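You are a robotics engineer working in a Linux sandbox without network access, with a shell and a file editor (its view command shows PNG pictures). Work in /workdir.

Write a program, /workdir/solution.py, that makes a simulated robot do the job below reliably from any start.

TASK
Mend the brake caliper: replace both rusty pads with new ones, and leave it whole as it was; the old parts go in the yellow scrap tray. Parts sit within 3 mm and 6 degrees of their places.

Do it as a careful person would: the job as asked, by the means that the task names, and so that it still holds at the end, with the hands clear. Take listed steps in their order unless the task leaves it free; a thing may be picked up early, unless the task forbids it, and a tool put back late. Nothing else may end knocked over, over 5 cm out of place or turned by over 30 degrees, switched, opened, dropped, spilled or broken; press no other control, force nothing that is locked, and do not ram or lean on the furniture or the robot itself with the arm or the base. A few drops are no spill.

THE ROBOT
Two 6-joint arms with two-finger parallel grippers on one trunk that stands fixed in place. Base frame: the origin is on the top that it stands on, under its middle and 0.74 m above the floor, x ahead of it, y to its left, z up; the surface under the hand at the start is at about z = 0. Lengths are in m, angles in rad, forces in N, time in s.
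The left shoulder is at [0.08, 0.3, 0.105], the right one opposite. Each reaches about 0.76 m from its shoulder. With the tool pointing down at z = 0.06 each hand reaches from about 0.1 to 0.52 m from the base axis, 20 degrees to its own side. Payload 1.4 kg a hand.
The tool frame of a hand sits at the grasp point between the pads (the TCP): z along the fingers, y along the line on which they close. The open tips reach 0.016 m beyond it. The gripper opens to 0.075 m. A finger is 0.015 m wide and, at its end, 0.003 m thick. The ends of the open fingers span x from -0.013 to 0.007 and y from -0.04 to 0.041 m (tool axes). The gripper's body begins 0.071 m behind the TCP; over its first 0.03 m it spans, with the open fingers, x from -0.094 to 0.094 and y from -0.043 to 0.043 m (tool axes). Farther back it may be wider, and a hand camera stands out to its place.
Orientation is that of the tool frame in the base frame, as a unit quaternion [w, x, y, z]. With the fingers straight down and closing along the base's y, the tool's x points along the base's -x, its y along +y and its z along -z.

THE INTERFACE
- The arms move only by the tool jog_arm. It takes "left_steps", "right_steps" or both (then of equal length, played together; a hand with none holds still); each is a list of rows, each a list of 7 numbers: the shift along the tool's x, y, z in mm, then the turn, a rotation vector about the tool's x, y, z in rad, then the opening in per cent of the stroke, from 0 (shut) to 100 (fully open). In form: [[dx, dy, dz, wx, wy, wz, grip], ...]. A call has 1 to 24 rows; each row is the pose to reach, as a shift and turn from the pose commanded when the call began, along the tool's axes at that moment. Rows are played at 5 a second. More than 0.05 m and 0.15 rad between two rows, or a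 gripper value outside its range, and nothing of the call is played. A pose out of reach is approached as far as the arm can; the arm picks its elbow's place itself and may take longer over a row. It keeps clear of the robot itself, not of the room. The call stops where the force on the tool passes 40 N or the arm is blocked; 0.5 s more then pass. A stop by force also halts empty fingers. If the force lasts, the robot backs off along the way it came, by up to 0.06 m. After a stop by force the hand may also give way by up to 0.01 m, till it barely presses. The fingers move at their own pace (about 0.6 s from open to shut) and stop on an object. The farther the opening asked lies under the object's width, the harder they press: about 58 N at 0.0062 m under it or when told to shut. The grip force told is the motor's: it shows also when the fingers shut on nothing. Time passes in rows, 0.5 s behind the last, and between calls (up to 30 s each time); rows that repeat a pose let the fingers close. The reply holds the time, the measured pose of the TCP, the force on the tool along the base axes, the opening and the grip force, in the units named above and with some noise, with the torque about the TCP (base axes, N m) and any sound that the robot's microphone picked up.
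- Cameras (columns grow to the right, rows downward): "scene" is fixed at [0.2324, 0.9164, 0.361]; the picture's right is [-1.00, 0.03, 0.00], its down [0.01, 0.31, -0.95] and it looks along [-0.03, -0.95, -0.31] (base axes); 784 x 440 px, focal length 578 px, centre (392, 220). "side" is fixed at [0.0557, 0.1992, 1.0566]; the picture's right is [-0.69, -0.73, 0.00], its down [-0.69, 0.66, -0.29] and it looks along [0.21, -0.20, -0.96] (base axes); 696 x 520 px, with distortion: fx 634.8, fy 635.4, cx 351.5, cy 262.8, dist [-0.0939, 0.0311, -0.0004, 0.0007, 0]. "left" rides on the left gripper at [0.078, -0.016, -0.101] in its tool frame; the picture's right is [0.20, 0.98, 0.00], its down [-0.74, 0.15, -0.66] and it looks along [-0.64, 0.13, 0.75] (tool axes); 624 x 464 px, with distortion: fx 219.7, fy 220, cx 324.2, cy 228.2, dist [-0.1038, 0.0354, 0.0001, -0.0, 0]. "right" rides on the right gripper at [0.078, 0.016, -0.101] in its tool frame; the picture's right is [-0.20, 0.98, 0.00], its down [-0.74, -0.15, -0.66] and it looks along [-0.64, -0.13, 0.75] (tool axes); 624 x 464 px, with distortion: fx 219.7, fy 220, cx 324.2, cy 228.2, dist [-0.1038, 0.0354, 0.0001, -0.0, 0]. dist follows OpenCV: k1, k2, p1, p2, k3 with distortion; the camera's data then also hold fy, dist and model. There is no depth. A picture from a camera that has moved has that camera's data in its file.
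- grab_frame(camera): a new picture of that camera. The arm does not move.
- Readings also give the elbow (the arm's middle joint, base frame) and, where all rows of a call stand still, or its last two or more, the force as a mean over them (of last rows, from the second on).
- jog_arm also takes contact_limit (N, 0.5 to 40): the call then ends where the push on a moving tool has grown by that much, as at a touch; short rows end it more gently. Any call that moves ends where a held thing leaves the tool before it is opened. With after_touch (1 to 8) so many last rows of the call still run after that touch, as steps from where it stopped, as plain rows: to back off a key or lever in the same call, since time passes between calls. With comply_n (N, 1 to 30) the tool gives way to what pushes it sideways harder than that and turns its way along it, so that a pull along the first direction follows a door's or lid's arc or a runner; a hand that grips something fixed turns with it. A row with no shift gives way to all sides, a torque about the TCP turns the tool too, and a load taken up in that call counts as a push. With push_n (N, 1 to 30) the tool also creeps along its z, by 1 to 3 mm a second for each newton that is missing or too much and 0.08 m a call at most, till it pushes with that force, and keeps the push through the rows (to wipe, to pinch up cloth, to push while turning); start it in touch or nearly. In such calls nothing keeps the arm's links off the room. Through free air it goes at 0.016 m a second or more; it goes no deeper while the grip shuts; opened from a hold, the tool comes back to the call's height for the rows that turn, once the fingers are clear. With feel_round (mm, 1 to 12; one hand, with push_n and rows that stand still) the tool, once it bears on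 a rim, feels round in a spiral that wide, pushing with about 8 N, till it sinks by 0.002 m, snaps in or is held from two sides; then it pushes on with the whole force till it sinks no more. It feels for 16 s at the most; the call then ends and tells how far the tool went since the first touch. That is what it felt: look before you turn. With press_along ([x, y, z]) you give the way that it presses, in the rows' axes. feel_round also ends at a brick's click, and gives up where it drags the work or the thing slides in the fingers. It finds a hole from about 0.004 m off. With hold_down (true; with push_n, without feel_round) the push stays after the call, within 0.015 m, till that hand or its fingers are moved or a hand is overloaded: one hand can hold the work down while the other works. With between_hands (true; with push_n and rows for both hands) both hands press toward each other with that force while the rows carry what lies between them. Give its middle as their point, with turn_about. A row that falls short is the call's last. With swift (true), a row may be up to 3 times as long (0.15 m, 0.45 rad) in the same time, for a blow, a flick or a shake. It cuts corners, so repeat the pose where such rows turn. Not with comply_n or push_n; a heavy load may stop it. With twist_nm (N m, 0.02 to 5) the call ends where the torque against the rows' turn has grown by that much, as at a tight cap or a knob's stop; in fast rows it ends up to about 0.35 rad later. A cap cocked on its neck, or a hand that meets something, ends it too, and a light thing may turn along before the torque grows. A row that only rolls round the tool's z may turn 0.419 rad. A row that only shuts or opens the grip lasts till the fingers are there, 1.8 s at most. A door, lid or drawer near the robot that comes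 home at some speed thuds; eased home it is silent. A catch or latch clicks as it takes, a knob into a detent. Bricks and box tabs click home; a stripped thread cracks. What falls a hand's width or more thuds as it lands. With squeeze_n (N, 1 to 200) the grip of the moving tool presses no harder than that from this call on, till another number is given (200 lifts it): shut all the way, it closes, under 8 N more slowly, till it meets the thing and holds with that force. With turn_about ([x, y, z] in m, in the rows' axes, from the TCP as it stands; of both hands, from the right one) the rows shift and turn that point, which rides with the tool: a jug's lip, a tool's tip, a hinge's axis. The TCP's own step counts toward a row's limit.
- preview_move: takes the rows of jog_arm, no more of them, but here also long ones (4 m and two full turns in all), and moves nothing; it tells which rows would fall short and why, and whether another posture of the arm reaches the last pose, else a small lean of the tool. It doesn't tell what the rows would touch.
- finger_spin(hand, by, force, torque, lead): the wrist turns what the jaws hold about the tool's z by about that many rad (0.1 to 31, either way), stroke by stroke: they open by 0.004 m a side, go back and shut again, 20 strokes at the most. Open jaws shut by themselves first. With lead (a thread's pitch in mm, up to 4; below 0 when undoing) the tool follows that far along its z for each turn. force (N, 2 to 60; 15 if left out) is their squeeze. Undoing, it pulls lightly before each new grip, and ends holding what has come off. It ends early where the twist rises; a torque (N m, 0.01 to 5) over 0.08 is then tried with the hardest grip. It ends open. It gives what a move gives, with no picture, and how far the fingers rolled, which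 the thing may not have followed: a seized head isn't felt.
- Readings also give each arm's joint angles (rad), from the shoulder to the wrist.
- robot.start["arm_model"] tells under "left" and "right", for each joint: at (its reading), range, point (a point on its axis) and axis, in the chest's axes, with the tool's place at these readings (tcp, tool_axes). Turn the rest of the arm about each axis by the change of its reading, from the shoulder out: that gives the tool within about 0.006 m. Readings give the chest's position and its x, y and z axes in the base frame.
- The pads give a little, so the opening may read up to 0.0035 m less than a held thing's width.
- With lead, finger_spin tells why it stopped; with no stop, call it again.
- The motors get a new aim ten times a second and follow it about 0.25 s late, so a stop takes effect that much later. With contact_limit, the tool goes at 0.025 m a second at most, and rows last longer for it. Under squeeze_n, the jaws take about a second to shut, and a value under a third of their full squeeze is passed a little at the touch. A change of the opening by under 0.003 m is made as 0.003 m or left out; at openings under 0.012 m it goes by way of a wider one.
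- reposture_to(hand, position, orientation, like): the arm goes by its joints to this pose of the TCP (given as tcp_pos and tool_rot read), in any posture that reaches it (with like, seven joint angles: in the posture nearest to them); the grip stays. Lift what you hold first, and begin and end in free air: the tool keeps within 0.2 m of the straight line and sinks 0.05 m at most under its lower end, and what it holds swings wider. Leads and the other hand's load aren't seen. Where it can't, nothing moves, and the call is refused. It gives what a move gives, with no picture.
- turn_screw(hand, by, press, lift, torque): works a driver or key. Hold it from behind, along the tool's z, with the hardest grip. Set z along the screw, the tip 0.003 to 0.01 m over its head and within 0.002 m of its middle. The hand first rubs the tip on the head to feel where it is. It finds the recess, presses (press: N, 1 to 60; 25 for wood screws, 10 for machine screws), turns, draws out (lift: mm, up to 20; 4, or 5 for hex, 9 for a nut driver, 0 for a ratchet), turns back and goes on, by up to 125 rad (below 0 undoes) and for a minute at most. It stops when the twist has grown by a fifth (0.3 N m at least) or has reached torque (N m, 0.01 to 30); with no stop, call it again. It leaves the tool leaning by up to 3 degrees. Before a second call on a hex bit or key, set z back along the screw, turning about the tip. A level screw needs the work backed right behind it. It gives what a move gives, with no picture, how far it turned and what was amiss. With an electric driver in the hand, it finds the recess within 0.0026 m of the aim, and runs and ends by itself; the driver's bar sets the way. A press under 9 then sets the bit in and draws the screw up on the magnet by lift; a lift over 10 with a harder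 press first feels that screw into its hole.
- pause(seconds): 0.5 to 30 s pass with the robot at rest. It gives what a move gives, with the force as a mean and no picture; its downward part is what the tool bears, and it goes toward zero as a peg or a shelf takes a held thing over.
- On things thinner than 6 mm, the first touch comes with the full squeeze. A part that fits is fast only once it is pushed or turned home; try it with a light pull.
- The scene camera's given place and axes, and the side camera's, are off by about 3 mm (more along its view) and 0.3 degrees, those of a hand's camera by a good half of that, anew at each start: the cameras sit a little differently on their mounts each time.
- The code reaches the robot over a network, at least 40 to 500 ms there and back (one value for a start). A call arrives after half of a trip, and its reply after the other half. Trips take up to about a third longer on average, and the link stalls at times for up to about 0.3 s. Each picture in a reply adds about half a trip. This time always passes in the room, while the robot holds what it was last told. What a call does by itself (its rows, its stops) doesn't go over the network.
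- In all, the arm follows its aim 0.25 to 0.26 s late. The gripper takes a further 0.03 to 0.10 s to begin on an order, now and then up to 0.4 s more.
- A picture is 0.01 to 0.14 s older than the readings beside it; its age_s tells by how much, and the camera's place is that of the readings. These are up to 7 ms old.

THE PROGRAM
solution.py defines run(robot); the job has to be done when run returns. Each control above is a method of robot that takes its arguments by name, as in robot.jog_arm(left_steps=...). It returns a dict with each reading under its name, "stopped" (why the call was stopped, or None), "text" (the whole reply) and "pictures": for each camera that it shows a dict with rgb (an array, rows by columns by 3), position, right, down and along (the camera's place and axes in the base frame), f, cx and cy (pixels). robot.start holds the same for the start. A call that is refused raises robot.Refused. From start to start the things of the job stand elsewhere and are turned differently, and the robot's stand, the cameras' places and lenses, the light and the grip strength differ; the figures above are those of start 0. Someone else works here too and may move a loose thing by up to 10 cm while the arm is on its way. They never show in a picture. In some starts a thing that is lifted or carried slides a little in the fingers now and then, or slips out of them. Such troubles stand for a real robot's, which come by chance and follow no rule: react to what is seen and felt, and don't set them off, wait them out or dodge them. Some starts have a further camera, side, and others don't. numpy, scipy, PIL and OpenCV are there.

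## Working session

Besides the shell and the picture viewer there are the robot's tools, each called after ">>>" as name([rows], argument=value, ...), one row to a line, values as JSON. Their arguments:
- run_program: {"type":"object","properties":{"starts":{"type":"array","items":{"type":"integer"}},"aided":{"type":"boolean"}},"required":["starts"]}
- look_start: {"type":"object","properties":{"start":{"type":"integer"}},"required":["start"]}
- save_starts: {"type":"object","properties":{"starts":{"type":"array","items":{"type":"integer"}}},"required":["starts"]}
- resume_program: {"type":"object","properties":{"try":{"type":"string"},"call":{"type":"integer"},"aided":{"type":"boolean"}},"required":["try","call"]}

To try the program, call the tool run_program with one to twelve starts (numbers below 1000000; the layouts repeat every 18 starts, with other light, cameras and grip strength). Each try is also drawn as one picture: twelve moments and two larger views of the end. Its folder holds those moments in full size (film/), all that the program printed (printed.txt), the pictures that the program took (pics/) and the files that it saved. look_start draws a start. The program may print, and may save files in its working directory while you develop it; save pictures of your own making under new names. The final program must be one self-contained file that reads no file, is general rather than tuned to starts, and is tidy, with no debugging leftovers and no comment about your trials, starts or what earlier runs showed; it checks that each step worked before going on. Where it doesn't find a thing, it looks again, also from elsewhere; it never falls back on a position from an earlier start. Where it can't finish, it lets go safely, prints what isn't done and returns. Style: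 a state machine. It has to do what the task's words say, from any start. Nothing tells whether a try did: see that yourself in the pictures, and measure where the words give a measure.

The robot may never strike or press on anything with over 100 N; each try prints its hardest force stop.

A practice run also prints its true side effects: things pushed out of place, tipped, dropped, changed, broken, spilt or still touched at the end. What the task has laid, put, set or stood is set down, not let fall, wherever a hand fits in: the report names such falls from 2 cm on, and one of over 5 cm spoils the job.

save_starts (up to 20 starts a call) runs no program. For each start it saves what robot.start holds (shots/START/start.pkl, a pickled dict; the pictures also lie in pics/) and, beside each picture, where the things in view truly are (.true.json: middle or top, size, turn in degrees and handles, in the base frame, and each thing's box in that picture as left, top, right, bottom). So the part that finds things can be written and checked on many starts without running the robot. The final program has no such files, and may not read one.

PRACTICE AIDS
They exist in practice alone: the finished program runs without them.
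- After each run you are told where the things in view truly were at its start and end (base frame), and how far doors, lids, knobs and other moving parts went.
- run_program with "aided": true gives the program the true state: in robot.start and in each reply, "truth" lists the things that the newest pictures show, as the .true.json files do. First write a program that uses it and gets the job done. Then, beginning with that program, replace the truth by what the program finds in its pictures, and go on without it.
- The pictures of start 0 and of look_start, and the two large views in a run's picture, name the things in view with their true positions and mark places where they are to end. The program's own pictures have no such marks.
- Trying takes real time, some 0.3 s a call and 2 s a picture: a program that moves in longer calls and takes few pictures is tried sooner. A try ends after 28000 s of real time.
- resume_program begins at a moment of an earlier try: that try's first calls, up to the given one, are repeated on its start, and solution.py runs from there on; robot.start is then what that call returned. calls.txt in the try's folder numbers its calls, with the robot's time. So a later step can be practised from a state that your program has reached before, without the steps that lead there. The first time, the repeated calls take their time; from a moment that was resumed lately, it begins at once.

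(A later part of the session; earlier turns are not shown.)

```bash
cd /workdir; ls; ls dev runs; cat dev/base.py; cat dev/vis.py
```

```text
crop.py
dev
dump.py
mk.sh
pics
runs
shots
solution.py
start0
tile.py
v
dev:
ba1.py
base.py
e1.py
e2.py
e3.py
exp.py
fp.pkl
joint.py
lay.pkl
models.py
p003.pkl
par.pkl
par2.pkl
reach.py
t1.py
t2.py
t3.py
t4.py
t5.py
t6.py
t7.py
vis.py

runs:
002_start0
003_start0
004_start13
004_start3
004_start4
004_start9
005_start0
006_start0
import numpy as np, cv2, pickle, time
from scipy.spatial.transform import Rotation as Rot
np.set_printoptions(precision=4, suppress=True, linewidth=160)

def quat_mat(q):
    return Rot.from_quat([q[1], q[2], q[3], q[0]]).as_matrix()
def rv(v):
    return cv2.Rodrigues(np.asarray(v, float))[0]
def logr(R):
    return Rot.from_matrix(R).as_rotvec()
def pose(R=None, p=None):
    T = np.eye(4)
    if R is not None: T[:3, :3] = R
    if p is not None: T[:3, 3] = p
    return T
def inv(T):
    return pose(T[:3, :3].T, -T[:3, :3].T @ T[:3, 3])
DOWN = np.diag([-1., 1., -1.])
def Rx(a): return rv([a, 0, 0])
def Ry(a): return rv([0, a, 0])
def Rz(a): return rv([0, 0, a])
rad = np.radians

class Kin:
    def __init__(s, start, side):
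        m = start['arm_model'][side]
        s.idx = [i for i, a in enumerate(m['axis']) if np.linalg.norm(a) > .5]
        s.at = np.array(m['at'])[s.idx]
        s.range = np.array(m['range'])[s.idx]
        c = np.array(start['chest position'])
        s.pt = np.array(m['point'])[s.idx] + c
        s.ax = np.array(m['axis'])[s.idx]; s.ax /= np.linalg.norm(s.ax, axis=1)[:, None]
        u, _, vt = np.linalg.svd(np.array(m['tool_axes']).T)
        s.T0 = pose(u @ vt, np.array(m['tcp']) + c)
    def chain(s, q):
        R = np.eye(3); t = np.zeros(3); P = []; A = []
        for p, a, d in zip(s.pt, s.ax, q - s.at):
            P.append(R @ p + t); A.append(R @ a)
            r = rv(a * d)
            t = t + R @ (p - r @ p); R = R @ r
        return pose(R, t) @ s.T0, np.array(P), np.array(A)
    def fk(s, q): return s.chain(q)[0]
    def jac(s, q):
        T, P, A = s.chain(q)
        return T, np.vstack([np.cross(A, T[:3, 3] - P).T, A.T])
    def ik(s, T, q=None):
        q = s.at.copy() if q is None else np.array(q, float)
        for _ in range(40):
            F, J = s.jac(q)
            e = np.r_[T[:3, 3] - F[:3, 3], logr(T[:3, :3] @ F[:3, :3].T)]
            if np.abs(e).max() < 1e-5: return q
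            d = np.linalg.solve(J.T @ J + 1e-5 * np.eye(6), J.T @ e)
            q = q + d * min(1, .5 / np.abs(d).max())
        return None

LOG = []
class Arm:
    def __init__(s, robot, side):
        s.robot, s.side = robot, side
        s.kin = Kin(robot.start, side)
        s.take(robot.start); s.cmd = s.T.copy(); s.grip = min(100, s.width / .075 * 100)
    def take(s, r):
        k = s.side + '_'
        if k + 'tcp_pos' in r:
            s.T = pose(quat_mat(r[k + 'tool_rot']), r[k + 'tcp_pos'])
            s.q = np.array(r[k + 'joint angles'])[s.kin.idx]
            s.width = r[k + 'grip_width']; s.force = np.array(r[k + 'force'])
        s.last = r
    def rows(s, poses, grip=None, **kw):
        if grip is not None: s.grip = grip
        rows = []
        for T in poses:
            D = inv(s.cmd) @ T
            rows.append([float(x) for x in np.r_[D[:3, 3] * 1000, logr(D[:3, :3]), s.grip]])
        r = s.robot.jog_arm(**{s.side + '_steps': rows}, **kw)
        s.take(r); s.cmd = poses[-1].copy()
        LOG.append(dict(kind='jog', side=s.side, cmd=s.cmd.copy(), T=s.T.copy(), q=s.q.copy(), r={k: v for k, v in r.items() if k != 'pictures'}, npic=list(r.get('pictures', {}))))
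        if r['stopped']:
            print('STOP', r['stopped']); s.cmd = s.T.copy()
        return r
    def line(s, T, step=.03, turn=.12, hold=0, **kw):
        d = T[:3, 3] - s.cmd[:3, 3]; w = logr(T[:3, :3] @ s.cmd[:3, :3].T)
        n = max(1, int(np.ceil(max(np.linalg.norm(d) / step, np.linalg.norm(w) / turn))))
        P = [pose(rv(w * i / n) @ s.cmd[:3, :3], s.cmd[:3, 3] + d * i / n) for i in range(1, n + 1)] + [T] * hold
        for i in range(0, len(P), 24):
            r = s.rows(P[i:i + 24], **kw)
            if r['stopped']: break
        return r
    def err(s, T):
        return np.r_[(s.T[:3, 3] - T[:3, 3]) * 1000, np.degrees(logr(s.T[:3, :3] @ T[:3, :3].T))]
    def shot(s, name, cam=None):
        r = s.robot.grab_frame(camera=cam or s.side); s.take(r)
        p = r['pictures'][cam or s.side]
        LOG.append(dict(kind='pic', name=name, cam=cam or s.side, side=s.side, pic=p, cmd=s.cmd.copy(), T=s.T.copy(), q=s.q.copy(), r={k: v for k, v in r.items() if k != 'pictures'}))
        return p
def truth(r, name):
    t = r['truth']
    t = t['things'] if isinstance(t, dict) else t
    return [x for x in t if x['name'] == name]
def save():
    pickle.dump(LOG, open('log.pkl', 'wb'))
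from scipy.spatial import ConvexHull
import itertools
RED, BLUE, BRASS, RUST, STEEL, DARK, TABLE, LINING, HAND = range(9)
# (redness, yellowness, log brightness) of each material, and their spread
LOOK = np.array([[.55, .05, -.5], [-.25, -.24, -.5], [.06, .45, -.3], [.24, .28, -.8], [0, .01, -.1], [0, .02, -1.6], [.10, .12, -.45], [.05, .09, -.9], [0, .01, -1.4]])
SPREAD = np.array([[.17, .08, .6], [.10, .09, .6], [.07, .13, .6], [.06, .08, .6], [.03, .035, .45], [.05, .06, .7], [.045, .05, .35], [.04, .05, .6], [.03, .04, .5]])

def block(x, y, z, c=0.):
    """Corners of a box whose edges are chamfered by c."""
    out = []
    for s in itertools.product((0, 1), repeat=3):
        corner = np.array([x[s[0]], y[s[1]], z[s[2]]], float)
        inward = np.sign([x[1] - x[0], y[1] - y[0], z[1] - z[0]]) * (1 - 2 * np.array(s))
        out += [corner + c * inward * (np.arange(3) != k) for k in range(3)] if c else [corner]
    return np.array(out)

def lathe(axis, centre, profile, n=16, phase=0.):
    a = phase + np.arange(n) * 2 * np.pi / n
    pts = np.vstack([np.c_[np.full(n, h), centre[0] + r * np.cos(a), centre[1] + r * np.sin(a)] for h, r in profile])
    return pts[:, {0: [0, 1, 2], 1: [1, 0, 2], 2: [1, 2, 0]}[axis]]

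def prism(axis, span, outline):
    pts = np.array([[h, u, v] for h in span for u, v in outline], float)
    return pts[:, {0: [0, 1, 2], 1: [1, 0, 2], 2: [1, 2, 0]}[axis]]

class Body:
    """A rigid thing made of convex parts (corners in mm, material)."""
    def __init__(s, parts, step=2.):
        s.verts = np.vstack([v for v, _ in parts]) / 1000
        s.material = np.array([m for _, m in parts])
        planes, first, rows, n1, n2, base = [], [], [], [], [], 0
        for k, (v, _) in enumerate(parts):
            hull = ConvexHull(v); eq = hull.equations
            first.append(len(planes))
            planes += list(np.unique(eq.round(5), axis=0) * [1, 1, 1, .001])
            for f, (tri, near) in enumerate(zip(hull.simplices, hull.neighbors)):
                for c, g in enumerate(near):
                    if g < f or eq[f, :3] @ eq[g, :3] > .9995: continue
                    i, j = np.delete(tri, c)
                    n = int(np.linalg.norm(v[i] - v[j]) / step + .5)
                    for t in (np.arange(n) + .5) / max(n, 1):
                        rows.append((base + i, base + j, t, k)); n1.append(eq[f, :3]); n2.append(eq[g, :3])
            base += len(v)
        s.planes, s.first = np.array(planes, np.float32), np.array(first)
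        rows = np.array(rows)
        s.i, s.j, s.t, s.part = rows[:, 0].astype(int), rows[:, 1].astype(int), rows[:, 2:3], rows[:, 3].astype(int)
        s.n1, s.n2 = np.array(n1), np.array(n2)
        s.pts = s.verts[s.i] * (1 - s.t) + s.verts[s.j] * s.t
        s.dirs = s.verts[s.j] - s.verts[s.i]; s.dirs /= np.linalg.norm(s.dirs, axis=1, keepdims=True)
        s.mid = (s.verts.min(0) + s.verts.max(0)) / 2; s.radius = np.linalg.norm(s.verts - s.mid, axis=1).max()
    def cast(s, T, rays):
        """Depth, material and face number where rays from the camera meet the body standing at T."""
        depth, mat, face = np.full(len(rays), np.inf), np.full(len(rays), -1), np.full(len(rays), -1)
        c = T[:3, :3] @ s.mid + T[:3, 3]
        near = np.flatnonzero(c @ c - (rays @ c) ** 2 / (rays ** 2).sum(1) < s.radius ** 2)
        if len(near):
            eye = -T[:3, :3].T @ T[:3, 3]
            slope = s.planes[:, :3] @ (rays[near] @ T[:3, :3]).T.astype(np.float32)
            slope[slope == 0] = 1e-9
            t = -(s.planes[:, :3] @ eye + s.planes[:, 3]).astype(np.float32)[:, None] / slope
            tin = np.where(slope < 0, t, -np.inf)
            enter = np.maximum.reduceat(tin, s.first)
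            leave = np.minimum.reduceat(np.where(slope > 0, t, np.inf), s.first)
            enter[(enter > leave) | (enter <= 0)] = np.inf
            k = enter.argmin(0); d = enter[k, np.arange(len(near))]
            hit = np.isfinite(d)
            depth[near], mat[near] = d, np.where(hit, s.material[k], -1)
            face[near] = np.where(hit, (tin == d).argmax(0), -1)
        return depth, mat, face

class View:
    def __init__(s, pic):
        s.rgb = pic['rgb']; s.h, s.w = s.rgb.shape[:2]
        u, _, vt = np.linalg.svd(np.array([pic['right'], pic['down'], pic['along']]).T)
        s.T = pose(u @ vt, pic['position'])
        s.K = np.array([[pic['f'], 0, pic['cx'] - .5], [0, pic.get('fy', pic['f']), pic['cy'] - .5], [0, 0, 1]])
        s.dist = np.array(pic.get('dist', np.zeros(5)), float)
        img = s.rgb.astype(np.float32) / 255
        s.img = img
        soft = cv2.GaussianBlur(img, (0, 0), .6) + .03
        r, g, b = soft[..., 0], soft[..., 1], soft[..., 2]
        s.feat = np.dstack([(r - g) / (r + g), (g - b) / (g + b), np.log(soft.max(2))])
    def project(s, X):
        x = X[..., :2] / np.maximum(X[..., 2:], 1e-3)
        r2 = np.minimum((x ** 2).sum(-1, keepdims=True), 6)
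        k1, k2, p1, p2, k3 = s.dist
        xy = x[..., :1] * x[..., 1:]
        x = x * (1 + r2 * (k1 + r2 * (k2 + r2 * k3))) + 2 * xy * [p1, p2] + (r2 + 2 * x ** 2) * [p2, p1]
        return x * [s.K[0, 0], s.K[1, 1]] + s.K[:2, 2]
    def rays(s, uv):
        x = cv2.undistortPointsIter(np.asarray(uv, float).reshape(-1, 1, 2), s.K, s.dist, None, None, (cv2.TERM_CRITERIA_COUNT, 20, 0)).reshape(-1, 2)
        return np.c_[x, np.ones(len(x))]
    def inside(s, uv, margin=3):
        return (uv[..., 0] > margin) & (uv[..., 0] < s.w - 1 - margin) & (uv[..., 1] > margin) & (uv[..., 1] < s.h - 1 - margin)
    def sample(s, img, uv):
        uv = uv.astype(np.float32)
        return cv2.remap(img, uv[..., 0], uv[..., 1], cv2.INTER_LINEAR, borderMode=cv2.BORDER_REPLICATE)

def apply(T, X): return X @ T[:3, :3].T + T[:3, 3]
def cast(scene, rays):
    depth, mat, face = np.full(len(rays), np.inf), np.full(len(rays), TABLE), np.full(len(rays), -1)
    for k, (body, T) in enumerate(scene):
        d, m, f = body.cast(T, rays); c = d < depth
        depth[c], mat[c], face[c] = d[c], m[c], f[c] + 10000 * k
    return depth, mat, face

def edges(view, body, T, others=(), gap=1.5):
    """The body's edge points in sight: index, pixel, normal, and the material and face on either side."""
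    X = apply(T, body.pts); sight = body.pts + T[:3, :3].T @ T[:3, 3]
    f1, f2 = (body.n1 * sight).sum(1) < 0, (body.n2 * sight).sum(1) < 0
    uv = view.project(X)
    k = np.flatnonzero(((f1 != f2) | (f1 & ((body.n1 * body.n2).sum(1) < .88))) & view.inside(uv) & (X[:, 2] > .02))
    if len(k) == 0: return None
    scene = [(body, T)] + list(others)
    k = k[cast(scene, X[k] / X[k, 2:])[0] > X[k, 2] - .0004]
    if len(k) == 0: return None
    tang = view.project(X[k] + 1e-4 * body.dirs[k] @ T[:3, :3].T) - uv[k]
    tang /= np.linalg.norm(tang, axis=1, keepdims=True) + 1e-12
    nrm = tang[:, ::-1] * [1, -1]
    _, mat, face = cast(scene, view.rays(np.vstack([uv[k] - gap * nrm, uv[k] + gap * nrm])))
    mat, face = mat.reshape(2, -1).T, face.reshape(2, -1).T
    ok = face[:, 0] != face[:, 1]
    return k[ok], uv[k][ok], nrm[ok], mat[ok], face[ok]

def measure(view, uv, nrm, mat, reach):
    """Offset along each normal to the best step in the picture, and its strength."""
    offs = np.arange(-reach - 1, reach + 1.01, .5)
    line = uv[:, None] + offs[None, :, None] * nrm[:, None]
    tang = nrm[:, None, ::-1] * [1, -1]
    feat = sum(view.sample(view.feat, line + t * tang) for t in (-1, 0, 1)) / 3
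    rgb = sum(view.sample(view.img, line + t * tang) for t in (-1, 0, 1)) / 3
    size = np.linalg.norm(rgb[:, 3:-1] - rgb[:, 1:-3], axis=2)
    grad = (feat[:, 4:] - feat[:, :-4]) * [1, 1, .25]
    want = (LOOK[mat[:, 1]] - LOOK[mat[:, 0]]) * [1, 1, .25]
    norm = np.linalg.norm(want, axis=1, keepdims=True)
    along = np.einsum('nkc,nc->nk', grad, want / (norm + 1e-9))
    distinct = norm > .15
    offs = offs[2:-2]
    score = np.where(distinct, np.sqrt(np.clip(along, 0, None) * size), size * .5)
    best = (score * np.exp(-.5 * (offs / (reach * .9)) ** 2)).argmax(1)
    rows = np.arange(len(uv))
    for _ in range(2):
        best = np.clip(best, 1, len(offs) - 2)
        best = best - 1 + np.stack([size[rows, best + d] for d in (-1, 0, 1)]).argmax(0)
    best = np.clip(best, 1, len(offs) - 2)
    a, b, c = (size[rows, best + d] for d in (-1, 0, 1))
    peak = (b >= a) & (b >= c)
    off = offs[best] + .25 * np.clip((c - a) / np.maximum(2 * b - a - c, 1e-6), -1, 1)
    return off, np.where(peak, np.clip((score[rows, best] - .015) / .06, 0, 1), 0), distinct[:, 0]

def jacobian(view, X, nrm, centre):
    uv = view.project(X)
    g = np.stack([((view.project(X + 1e-5 * e) - uv) * nrm).sum(1) / 1e-5 for e in np.eye(3)], 1)
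    return np.hstack([g, np.cross(X - centre, g)])

def fit(view, body, T, others=(), reaches=(12, 8, 5, 3, 2, 2), sig=(.02, .1)):
    T0 = T.copy(); T = T.copy()
    W = np.diag([1 / sig[0] ** 2] * 3 + [1 / sig[1] ** 2] * 3)
    for reach in reaches:
        e = edges(view, body, T, others)
        if e is None or len(e[0]) < 10: return T, 0, 0
        k, uv, nrm, mat, face = e
        off, w0, distinct = measure(view, uv, nrm, mat, reach)
        w0 = w0 * np.where(distinct, 1, .5 if reach <= 3 else 0) * (mat != HAND).all(1)
        goal = uv + off[:, None] * nrm
        for it in range(4):
            X = apply(T, body.pts[k]); c = apply(T, body.mid)
            r = ((goal - view.project(X)) * nrm).sum(1)
            J = jacobian(view, X, nrm, c)
            scale = max(.5, reach * .4 / (1 + it))
            w = w0 / (1 + (r / scale) ** 2) ** 2 / (4 * scale) ** 2
            drift = np.r_[c - apply(T0, body.mid), logr(T[:3, :3] @ T0[:3, :3].T)]
            d = np.linalg.solve(J.T @ (J * w[:, None]) + W, J.T @ (w * r) - W @ drift)
            T = pose(None, c + d[:3]) @ pose(rv(d[3:])) @ pose(None, -c) @ T
    good = (np.abs(r) < 1) & (w0 > .2)
    return T, good[distinct].mean(), good.sum()

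def overlay(view, scene, box=None, scale=4, flip=False):
    im = cv2.resize(view.rgb[..., ::-1], None, fx=scale, fy=scale, interpolation=cv2.INTER_CUBIC)
    allp = []
    for n, (b, T) in enumerate(scene):
        e = edges(view, b, T, [x for m, x in enumerate(scene) if m != n], gap=.5)
        if e is None: continue
        if b.material[0] != HAND: allp.append(e[1])
        for p in (e[1] + .5) * scale - .5:
            cv2.circle(im, (int(round(p[0] * 16)), int(round(p[1] * 16))), 16, [(0, 255, 0), (255, 255, 0), (255, 0, 255), (0, 255, 255), (0, 0, 255)][n % 5], -1, cv2.LINE_AA, 4)
    if box is None:
        p = np.vstack(allp); box = np.r_[np.maximum(p.min(0) - 8, 0), p.max(0) + 8].astype(int)
    return im[box[1] * scale:box[3] * scale, box[0] * scale:box[2] * scale]

def classes(view):
    """How much each pixel looks like each material."""
    if not hasattr(view, 'post'):
        like = np.stack([np.exp(-.5 * (((view.feat - m) / s) ** 2).sum(2)) / s.prod() ** .5 for m, s in zip(LOOK.astype(np.float32), SPREAD.astype(np.float32))], 2)
        like[..., DARK] = like[..., STEEL] = like[..., HAND] = like[..., [DARK, STEEL]].max(2)
        view.post = like / (like.max(2, keepdims=True) + .05)
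    return view.post

def template(view, body, T, others=(), n=900, rim=.12):
    """Points of the body in sight and of the table round it (camera frame), with their materials."""
    uv = view.project(apply(T, body.verts)); lo, hi = uv.min(0), uv.max(0)
    lo, hi = np.maximum(lo - rim * (hi - lo), 0), np.minimum(hi + rim * (hi - lo), [view.w - 1, view.h - 1])
    if (hi - lo).min() < 4: return None
    pitch = max(1., np.sqrt((hi - lo).prod() / n))
    gx, gy = np.meshgrid(np.arange(lo[0], hi[0], pitch), np.arange(lo[1], hi[1], pitch))
    rays = view.rays(np.c_[gx.ravel(), gy.ravel()])
    depth, mat, face = cast([(body, T)] + list(others), rays)
    own = (face >= 0) & (face < 10000)
    if own.sum() < 15: return None
    ring = (cv2.dilate(own.reshape(gx.shape).astype(np.uint8), np.ones((5, 5))).ravel() > 0) & (face < 0)
    depth[ring] = np.median(depth[own])
    keep = own | ring
    return rays[keep] * depth[keep, None], mat[keep]

def likeness(view, X, mat):
    """Mean match of the materials at the points X (any leading axes), each material counting by the root of its share."""
    uv = view.project(X); seen = view.inside(uv, 0)
    px = np.clip(uv + .5, 0, [view.w - 1, view.h - 1]).astype(int)
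    w = np.bincount(mat)[mat] ** -.5
    return (np.where(seen, classes(view)[px[..., 1], px[..., 0], mat], .3) * w).sum(-1) / w.sum()

def search(view, Tcam, body, guesses, span, pitch=.006, others=(), keep=4):
    """Best poses (camera frame) of a body shifted over the table round each guess (world frame)."""
    g = np.arange(-int(span / pitch), int(span / pitch) + 1) * pitch
    shifts = np.array([[x, y, 0] for x in g for y in g]) @ Tcam[:3, :3]
    found = []
    for G in guesses:
        T = inv(Tcam) @ G
        t = template(view, body, T, others, 500)
        if t is None: continue
        s = likeness(view, t[0][None] + shifts[:, None], t[1]); k = s.argmax()
        found.append((s[k], pose(None, shifts[k]) @ T))
    return sorted(found, key=lambda f: -f[0])[:keep]
```

```bash
cd /workdir; cat dev/models.py; cat dev/joint.py; cat dev/exp.py; cat dev/e3.py; cat mk.sh tile.py crop.py
```

```text
PAR = dict(px=75.0, py=100.0, pz=8.0, pc=1.5, wx0=22.2, wx1=42.0, wy=66.0, wz0=8.0, wz=76.0, wc=4.0, bx=23.0, by0=35.0, by1=68.0, bz0=30.0, bz=78.0, bc=4.0, lx0=22.3, lx1=42.0, lw=8.0, lz=94.3, lc=2.5, ly=24.0, sr=25.0, sz=48.0, sx=56.0, sc=4.5, qx=65.2, qy=90.3, qr=6.9, qz=10.3, hr=5.8, hz=14.1, kx=31.9, ky=54.0, kz=94.1, kr=4.6, tx=48.7, ty=53.1, tz=57.2, tr=6.8, dw=34.0, dt=5.0, dh=66.0, dc=4.1, nw0=6.6, nw1=9.9, nz=62.1, ew=32.1, et=15.0, ez0=2.0, ez1=44.4, ec=0.8, db=21.5, ph=16.5, pr=7.2, pw=17.7, pwr=6.1, ps=2.1, pl=103.0, pe=59.7, pzz=87.5, gx=24.9, gw=7.0, gt=1.0, gl=1.5, gwx=9.9, g1=8.1, g2=18.0, g3=32.1, g4=36.1, gz1=12.5, gz2=1.5, gz4=5.2, gh=13.0)
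def caliper_parts(p):
    globals().update({'_' + k: v for k, v in p.items()})
    parts = [(block((-_px, _px), (-_py, _py), (0, _pz), _pc), BLUE)]
    for s in (-1, 1):
        parts += [(block((s * _wx0, s * _wx1), (-_wy, _wy), (_wz0, _wz), _wc), RED),
                  (block((-_bx, _bx), (s * _by0, s * _by1), (_bz0, _bz), _bc), RED),
                  (lathe(0, (0, _sz), [(s * 39, _sr), (s * (_sx - _sc), _sr), (s * _sx, _sr - _sc)], 24), RED),
                  (lathe(0, (s * _ty, _tz), [(-40, _tr), (-_tx, _tr)], 6), DARK)]
        for t in (-1, 1):
            y = t * _ly
            parts += [(prism(0, (s * _lx0, s * _lx1), [(y + u * a, z) for u in (-1, 1) for a, z in ((_lw, 70), (_lw, _lz - _lc), (_lw - .29 * _lc, _lz - .29 * _lc), (_lw - _lc, _lz))]), RED),
                      (lathe(2, (s * _qx, t * _qy), [(_pz, _qr), (_qz, _qr)], 12), STEEL),
                      (lathe(2, (s * _qx, t * _qy), [(_pz, _hr), (_hz, _hr)], 6), STEEL)]
    parts += [(lathe(2, (_kx, -_ky), [(_wz, _kr), (_kz, _kr)], 10), DARK)]
    return parts
def pad_parts(p, paint=BLUE, lining=LINING):
    globals().update({'_' + k: v for k, v in p.items()})
    parts = [(prism(0, (0, _dt), [(s * a, z) for s in (-1, 1) for a, z in ((_dw - 2, 0), (_dw, 2), (_dw, _nz))]), paint),
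             (block((_dt - 2, _et), (-_ew, _ew), (_ez0, _ez1), _ec), lining)]
    return parts + [(prism(0, (0, _dt), [(s * a, z) for a, z in ((_nw0, _nz - 1), (_nw0, _nz), (_nw1, _dh), (_dw - _dc, _dh), (_dw, _dh - _dc + .01), (_dw, _nz - 1))]), paint) for s in (-1, 1)]
def pin_parts(p):
    globals().update({'_' + k: v for k, v in p.items()})
    return [(lathe(0, (0, 0), [(0, _pr - 1), (1, _pr), (_ph - 1, _pr), (_ph, _pr - 1)], 6, np.pi / 6), BRASS),
            (lathe(0, (0, 0), [(_ph, _pwr), (_pw, _pwr)], 12), STEEL),
            (lathe(0, (0, 0), [(_ph, _ps), (_pl - 4, _ps), (_pl, 1)], 12), STEEL)]
def spring_parts(p):
    globals().update({'_' + k: v for k, v in p.items()})
    parts = [(block((-_gx, _gx), (-_gw, _gw), (_gh - _gt, _gh)), STEEL)]
    for s in (-1, 1):
        path = [(0, _gz1), (_g1, _gz1), (_g2, _gz2), (_g3, _gz2), (_g4, _gz4)]
        for (y0, z0), (y1, z1) in zip(path, path[1:]):
            parts.append((prism(0, (-_gwx, _gwx), [(s * y0, z0), (s * y1, z1), (s * y1, z1 - 1), (s * y0, z0 - 1)]), STEEL))
    return parts
def moved(parts, T):
    return [(v @ T[:3, :3].T + T[:3, 3], m) for v, m in parts]
def full_parts(p):
    out = caliper_parts(p)
    for s in (-1, 1):
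        out += moved(pad_parts(p, RUST, DARK), pose(Rz(0 if s < 0 else np.pi), [s * p['db'], 0, 30]))
        out += moved(pin_parts(p), pose(None, [-p['pe'], s * p['ly'], p['pzz']]))
    return out + moved(spring_parts(p), pose(None, [0, 0, 81]))
def finger_parts(s):
    return [(np.array([[x, s * y, z] for x, y, z in [(7, 0, 16), (-7, 0, 16), (7, 3, 16), (-7, 3, 16), (9, 0, -71), (9, 25, -71), (9, 25, -40), (-94, 0, -71), (-94, 15, -71), (-94, 0, -60)]], float), HAND)]
PALM = [(block((-94, 30), (-60, 60), (-130, -74)), HAND)]
FP = dict(fz=16.0, fx0=5.1, fx1=-5.9, ft0=3.7, fk=-3.8, fx0k=4.7, fx1k=-21.9, ft1=6.0, fb=-50.0, fx0b=5.8, fx1b=-65.0, ft2=23.4, ft3=8.0, fy=0.4, fyk=0.3, fyb=3.6)
def finger_parts(s, p=FP, mat=HAND):
    globals().update({'_' + k: v for k, v in p.items()})
    tip = [(_fx0, _fy, _fz), (_fx1, _fy, _fz), (_fx0, _ft0, _fz), (_fx1, _ft0, _fz)]
    mid = [(_fx0k, _fyk, _fk), (_fx1k, _fyk, _fk), (_fx0k, _ft1, _fk), (_fx1k, _ft1 * .6, _fk)]
    low = [(_fx0b, _fyb, _fb), (_fx1b, _fyb, _fb), (_fx0b, _ft2, _fb), (_fx1b, _ft3, _fb)]
    root = [(_fx0b, _fyb, -71), (-94, _fyb, -71), (_fx0b, _ft2, -71), (-94, _ft3, -71)]
    return [(np.array(a + b, float) * [1, s, 1], mat) for a, b in ((tip, mid), (mid, low), (low, root))]
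HP = dict(ox=70, oy=45, oz=10, oc=1.5, ux=35, u0=8.1, u1=13, uy0=35.7, uy1=39.3, uz=25, uc=0, u0b=8.1, u1b=13, eg=1.9)
PAR.update(HP); PAR.update(dt=5, dc=4.3, nw0=8, nw1=10, nz=62, ew=30, et=15, ez1=42, ec=0, dw=34)
def pad_parts(p, paint=BLUE, lining=LINING):
    globals().update({'_' + k: v for k, v in p.items()})
    parts = [(prism(0, (0, _dt), [(s * a, z) for s in (-1, 1) for a, z in ((_dw - 2, 0), (_dw, 2), (_dw, _nz))]), paint)]
    parts += [(block((_dt - 2, _et), (s * p.get('eg', 1), s * _ew), (_ez0, _ez1), _ec), lining) for s in (-1, 1)]
    return parts + [(prism(0, (0, _dt), [(s * a, z) for a, z in ((_nw0, _nz - 1), (_nw0, _nz), (_nw1, _dh), (_dw - _dc, _dh), (_dw, _dh - _dc + .01), (_dw, _nz - 1))]), paint) for s in (-1, 1)]
def holder_parts(p):
    globals().update({'_' + k: v for k, v in p.items()})
    parts = [(block((-_ox, _ox), (-_oy, _oy), (0, _oz), _oc), DARK)]
    for c in (-_ux, _ux):
        parts += [(block((c - _u1b, c - _u0b), (-_uy1, _uy1), (3, _uz), _uc), DARK), (block((c + _u0, c + _u1), (-_uy1, _uy1), (3, _uz), _uc), DARK)]
        parts += [(block((c - _u0b - 1, c + _u0 + 1), (s * _uy0, s * _uy1), (3, _uz), _uc), DARK) for s in (-1, 1)]
    return parts
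def full_holder(p):
    return holder_parts(p) + sum([moved(pad_parts(p), pose(None, [c - 7.5, 0, 10])) for c in (-35, 35)], [])
def joint(builder, par, names, shots, reaches=(4,3,3,2,2), sigma=2., step=2., verbose=True):
    """shots: list of dict(view,T,others,prior=(T0,sp,sr) or None); builder(par, shot)->parts"""
    par=dict(par); p0=dict(par); n=len(names)
    for reach in reaches:
        H=np.eye(n)/sigma**2; g=np.array([(p0[k]-par[k])/sigma**2 for k in names]); back=[]; cache={}; tot=[]
        for s in shots:
            key=s.get('key')
            if key not in cache:
                B=Body(builder(par,s),step); dV=[(np.vstack([v for v,_ in builder({**par,k:par[k]+.01},s)])/1000-B.verts)/.01 for k in names]
                cache[key]=B,np.array(dV).reshape(n,len(B.verts),3)
            B,dV=cache[key]; v,T=s['view'],s['T']
            e=edges(v,B,T,s.get('others',()))
            if e is None: back.append(None); continue
            k,uv,nrm,mat,face=e
            off,w0,dist=measure(v,uv,nrm,mat,reach)
            X=apply(T,B.pts[k]); c=apply(T,B.mid); J=jacobian(v,X,nrm,c)
            dP=(dV[:,B.i[k]]*(1-B.t[k])+dV[:,B.j[k]]*B.t[k])@T[:3,:3].T
            K=np.einsum('pnc,nc->np',dP,J[:,:3])
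            w=w0*np.where(dist,1,.5)*(mat!=HAND).all(1)/(1+(off/(reach*.4))**2)**2/4*s.get('w',1)
            A=J.T@(J*w[:,None]); b=J.T@(w*off)
            A+=np.diag([1/.01**2]*3+[1/.05**2]*3)
            if s.get('prior'):
                T0,sp,sr=s['prior']; W=np.diag([1/sp**2]*3+[1/sr**2]*3)
                A+=W; b-=W@np.r_[c-apply(T0,B.mid),logr(T[:3,:3]@T0[:3,:3].T)]
            M=J.T@(K*w[:,None]); Ai=np.linalg.inv(A)
            H+=K.T@(K*w[:,None])-M.T@Ai@M; g+=K.T@(w*off)-M.T@Ai@b
            back.append((Ai,b,M,c)); s['q']=np.mean((np.abs(off)<.7)&(w0>.2)); tot.append(s['q'])
        d=np.linalg.solve(H,g)
        for k,x in zip(names,d): par[k]+=x
        for s,bk in zip(shots,back):
            if bk is None: continue
            Ai,b,M,c=bk; x=Ai@(b-M@d)
            s['T']=pose(None,c+x[:3])@pose(rv(x[3:]))@pose(None,-c)@s['T']
        if verbose: print(reach,round(np.mean(tot),3),np.abs(d).max().round(2),flush=True)
    sd=np.sqrt(np.diag(np.linalg.inv(H)))
    print(', '.join(f'{k}={par[k]:.1f}'+('?' if e>.3 else '') for k,e in zip(names,sd)))
    return par
def hand_scene(v,T,w):
    tool=inv(v.T)@T
    return [(FING[0],tool@pose(None,[0,-w/2,0])),(FING[1],tool@pose(None,[0,w/2,0])),(PB,tool)]
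FING=[Body(finger_parts(s)) for s in (-1,1)]; PB=Body(PALM)
def jaws(w):
    out=[]
    for k in (-1,1):
        f=finger_parts(k,FP,DARK); f[2]=(f[2][0],HAND); out+=moved(f,pose(None,[0,k*w/2,0]))
    return out
JAWS=Body(jaws(75),1.5)
def mount(side):
    s=1 if side=='left' else -1
    u,_,vt=np.linalg.svd(np.array([[.2025*s,-.7388,-.6428],[.9793,.1525*s,.1332*s],[0,-.6564,.7544]]))
    return pose(u@vt,[.0777,-.016*s,-.1014])
def calib(v,side):
    T=inv(mount(side))
    return fit(v,JAWS,T,[(PB,T)],reaches=(8,6,4,3,2,2,2),sig=(.004,.002))
class St(dict): pass
OUT = open('out.txt', 'w')
def say(*a): print(*a, file=OUT, flush=True)
def toolT(head, tilt, p, at=(0, 0, 0)):
    R = Rz(rad(head)) @ Ry(rad(-tilt)) @ DOWN
    return pose(R, (np.array(p, float) - R @ np.array(at, float)) / 1000)
def diff(A, B): return np.r_[(A[:3, 3] - B[:3, 3]) * 1000, np.degrees(logr(A[:3, :3] @ B[:3, :3].T))]
CAL = Body(caliper_parts(PAR), 3); OLD = Body(pad_parts(PAR, RUST, DARK)); NEW = Body(pad_parts(PAR)); PIN = Body(pin_parts(PAR)); SPR = Body(spring_parts(PAR)); HOLD = Body(holder_parts(PAR), 3)
FULL = Body(full_parts(PAR), 3)
def mm(x=0, y=0, z=0, yaw=0): return pose(Rz(rad(yaw)), np.array([x, y, z]) / 1000)
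class Hand(Arm):
    def __init__(s, robot, side):
        super().__init__(robot, side); s.d = np.zeros(6); s.tool = inv(mount(side))
    def true(s): return s.kin.fk(s.q + s.d) @ inv(s.kin.fk(s.q)) @ s.T
    def aim(s, G):
        q = s.kin.ik(G, s.q + s.d); return s.kin.fk(q - s.d)
    def go(s, G, **kw):
        r = s.line(s.aim(G), **kw); return r
    def settle(s, G, n=4, tol=.5):
        for i in range(n):
            e = diff(s.true(), G); say('   settle', e.round(2))
            if np.abs(e[:3]).max() < tol and np.abs(e[3:]).max() < .4: break
            s.rows([pose(rv(-rad(e[3:])) @ s.cmd[:3, :3], s.cmd[:3, 3] - e[:3] / 1000)])
    def hand(s): return [(FING[0], s.tool @ mm(y=-s.width * 500)), (FING[1], s.tool @ mm(y=s.width * 500)), (PB, s.tool)]
    def cam(s): return s.true() @ inv(s.tool)
    def look(s, name):
        v = View(s.shot(name)); LOG[-1].update(tool=s.tool, w=s.width, cam_est=s.cam()); return v
    def learn(s, Tcam):
        G = Tcam @ s.tool @ inv(s.T) @ s.kin.fk(s.q)
        s.d = s.kin.ik(G, s.q + s.d) - s.q
        LOG[-1].update(cam_est=s.cam())
    def see(s, name, C, body=CAL, things=(), first=False):
        v = s.look(name); cam = s.cam(); others = s.hand() + [(b, inv(cam) @ T) for b, T in things]
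        if first:
            f = search(v, cam, body, [C @ mm(z=z, yaw=a) for a in (-6, -3, 0, 3, 6) for z in (-8, 0, 8)], .03, .003, others)
            P, q, n = max((fit(v, body, T, others, reaches=(10, 8, 5, 3, 3, 2)) for _, T in f[:2]), key=lambda r: r[1])
        else:
            P, q, n = fit(v, body, inv(cam) @ C, others, reaches=(8, 5, 3, 2, 2), sig=(.005, .02))
        before = s.true(); s.learn(C @ inv(P))
        say(name, 'q', round(q, 2), n, 'moved', diff(s.true(), before).round(1), 'd', np.degrees(s.d).round(2))
        return v
    def state(s, tag, G=None):
        say(tag, 'F', s.force, 'w', s.width, s.last.get(s.side + '_grip_force'), '' if G is None else diff(s.true(), G).round(1), s.last['stopped'] or '', [l for l in s.last['text'].split('\n') if 'sound' in l or 'heard' in l])
def tr(r, name): return [(t['centre'], t['yaw'], t['tilt']) for t in truth(r, name)]
STIFF = np.array([130., 130, 130, 11, 11, 11])
def press(s, G, F, n=2, **kw):
    q = s.kin.ik(G, s.q + s.d) - s.d
    J = s.kin.jac(q)[1]
    T = s.kin.fk(q + J[:3].T @ np.asarray(F, float) / STIFF)
    return s.line(T, step=.012, turn=.05, **kw)
Hand.press = press
def run(robot):
    L = Hand(robot, 'left')
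    c = truth(robot.start, 'pad spring')[0]['centre']; C = pose(None, [c[0], c[1], 0])
    try:
        L.go(pose(DOWN, [.26, .3, .15]))
        L.tool = calib(L.look('cal'), 'left')[0]
        L.go(C @ toolT(0, 15, [-40, 0, 150])); L.see('first', C, FULL, first=True)
        for y in (24, -24):
            G = lambda dx=0, dz=0: C @ toolT(0, 30, [-54 + dx, y, 87.5 + dz], (-1.5, 0, 8))
            px = lambda: [(round((t['centre'][0] - c[0]) * 1000 + 8), t['centre'][2], t['yaw'], t['tilt']) for t in truth(L.last, 'pad pin') if abs(t['centre'][1] - c[1] - y / 1000) < .02]
            L.go(G(-5, 25), grip=40); L.see('above', C)
            L.go(G(0, 0), step=.01); L.settle(G(), 2)
            L.rows([L.cmd] * 4, grip=0); L.state('shut', G())
            for F in range(3, 36, 3):
                L.press(G(), [-F, 0, 0]); L.state(f'F{F}', G()); say('    ', px())
                if diff(L.true(), G())[0] < -4 - .3 * F: break
            for i in range(8):
                x = diff(L.true(), G())[0]; goal = max(x - 15, -68)
                L.press(G(goal), [-1, 0, 0]); L.state(f'x{goal:.0f}', G(goal)); say('    ', px())
                if i == 1: L.see('mid', C)
                if goal == -68: break
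            L.see('out', C); L.settle(G(-68), 3); L.see('out2', C); say(px())
            L.rows([L.cmd] * 4, grip=40); L.state('open', G(-68))
            L.go(G(-68, 30)); L.see('free', C); say(px())
        L.go(C @ toolT(-90, 25, [-30, 0, 130]), grip=100); L.see('side', C); L.shot('scene', 'scene')
        L.take(robot.pause(seconds=30)); L.take(robot.pause(seconds=30)); L.see('side2', C); say(tr(L.last, 'pad pin'))
    finally:
        save()
cat dev/base.py dev/vis.py dev/models.py dev/joint.py dev/exp.py dev/$1.py > solution.py
import cv2,sys,numpy as np
def tile(ims,cols,out='v/c.png'):
    rows=[]
    for i in range(0,len(ims),cols):
        r=ims[i:i+cols]; h=max(x.shape[0] for x in r)
        rows.append(np.hstack([cv2.copyMakeBorder(x,0,h-x.shape[0],0,2,cv2.BORDER_CONSTANT) for x in r]))
    w=max(r.shape[1] for r in rows)
    cv2.imwrite(out,np.vstack([cv2.copyMakeBorder(r,0,2,0,w-r.shape[1],cv2.BORDER_CONSTANT) for r in rows]))
if __name__=='__main__': tile([cv2.imread(f) for f in sys.argv[2:]],int(sys.argv[1]))
import cv2,sys
f,x0,y0,x1,y1,s=sys.argv[1],*map(int,sys.argv[2:7])
im=cv2.imread(f)[y0:y1,x0:x1]
cv2.imwrite(sys.argv[7] if len(sys.argv)>7 else 'v/c.png',cv2.resize(im,None,fx=s,fy=s,interpolation=cv2.INTER_CUBIC))
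```

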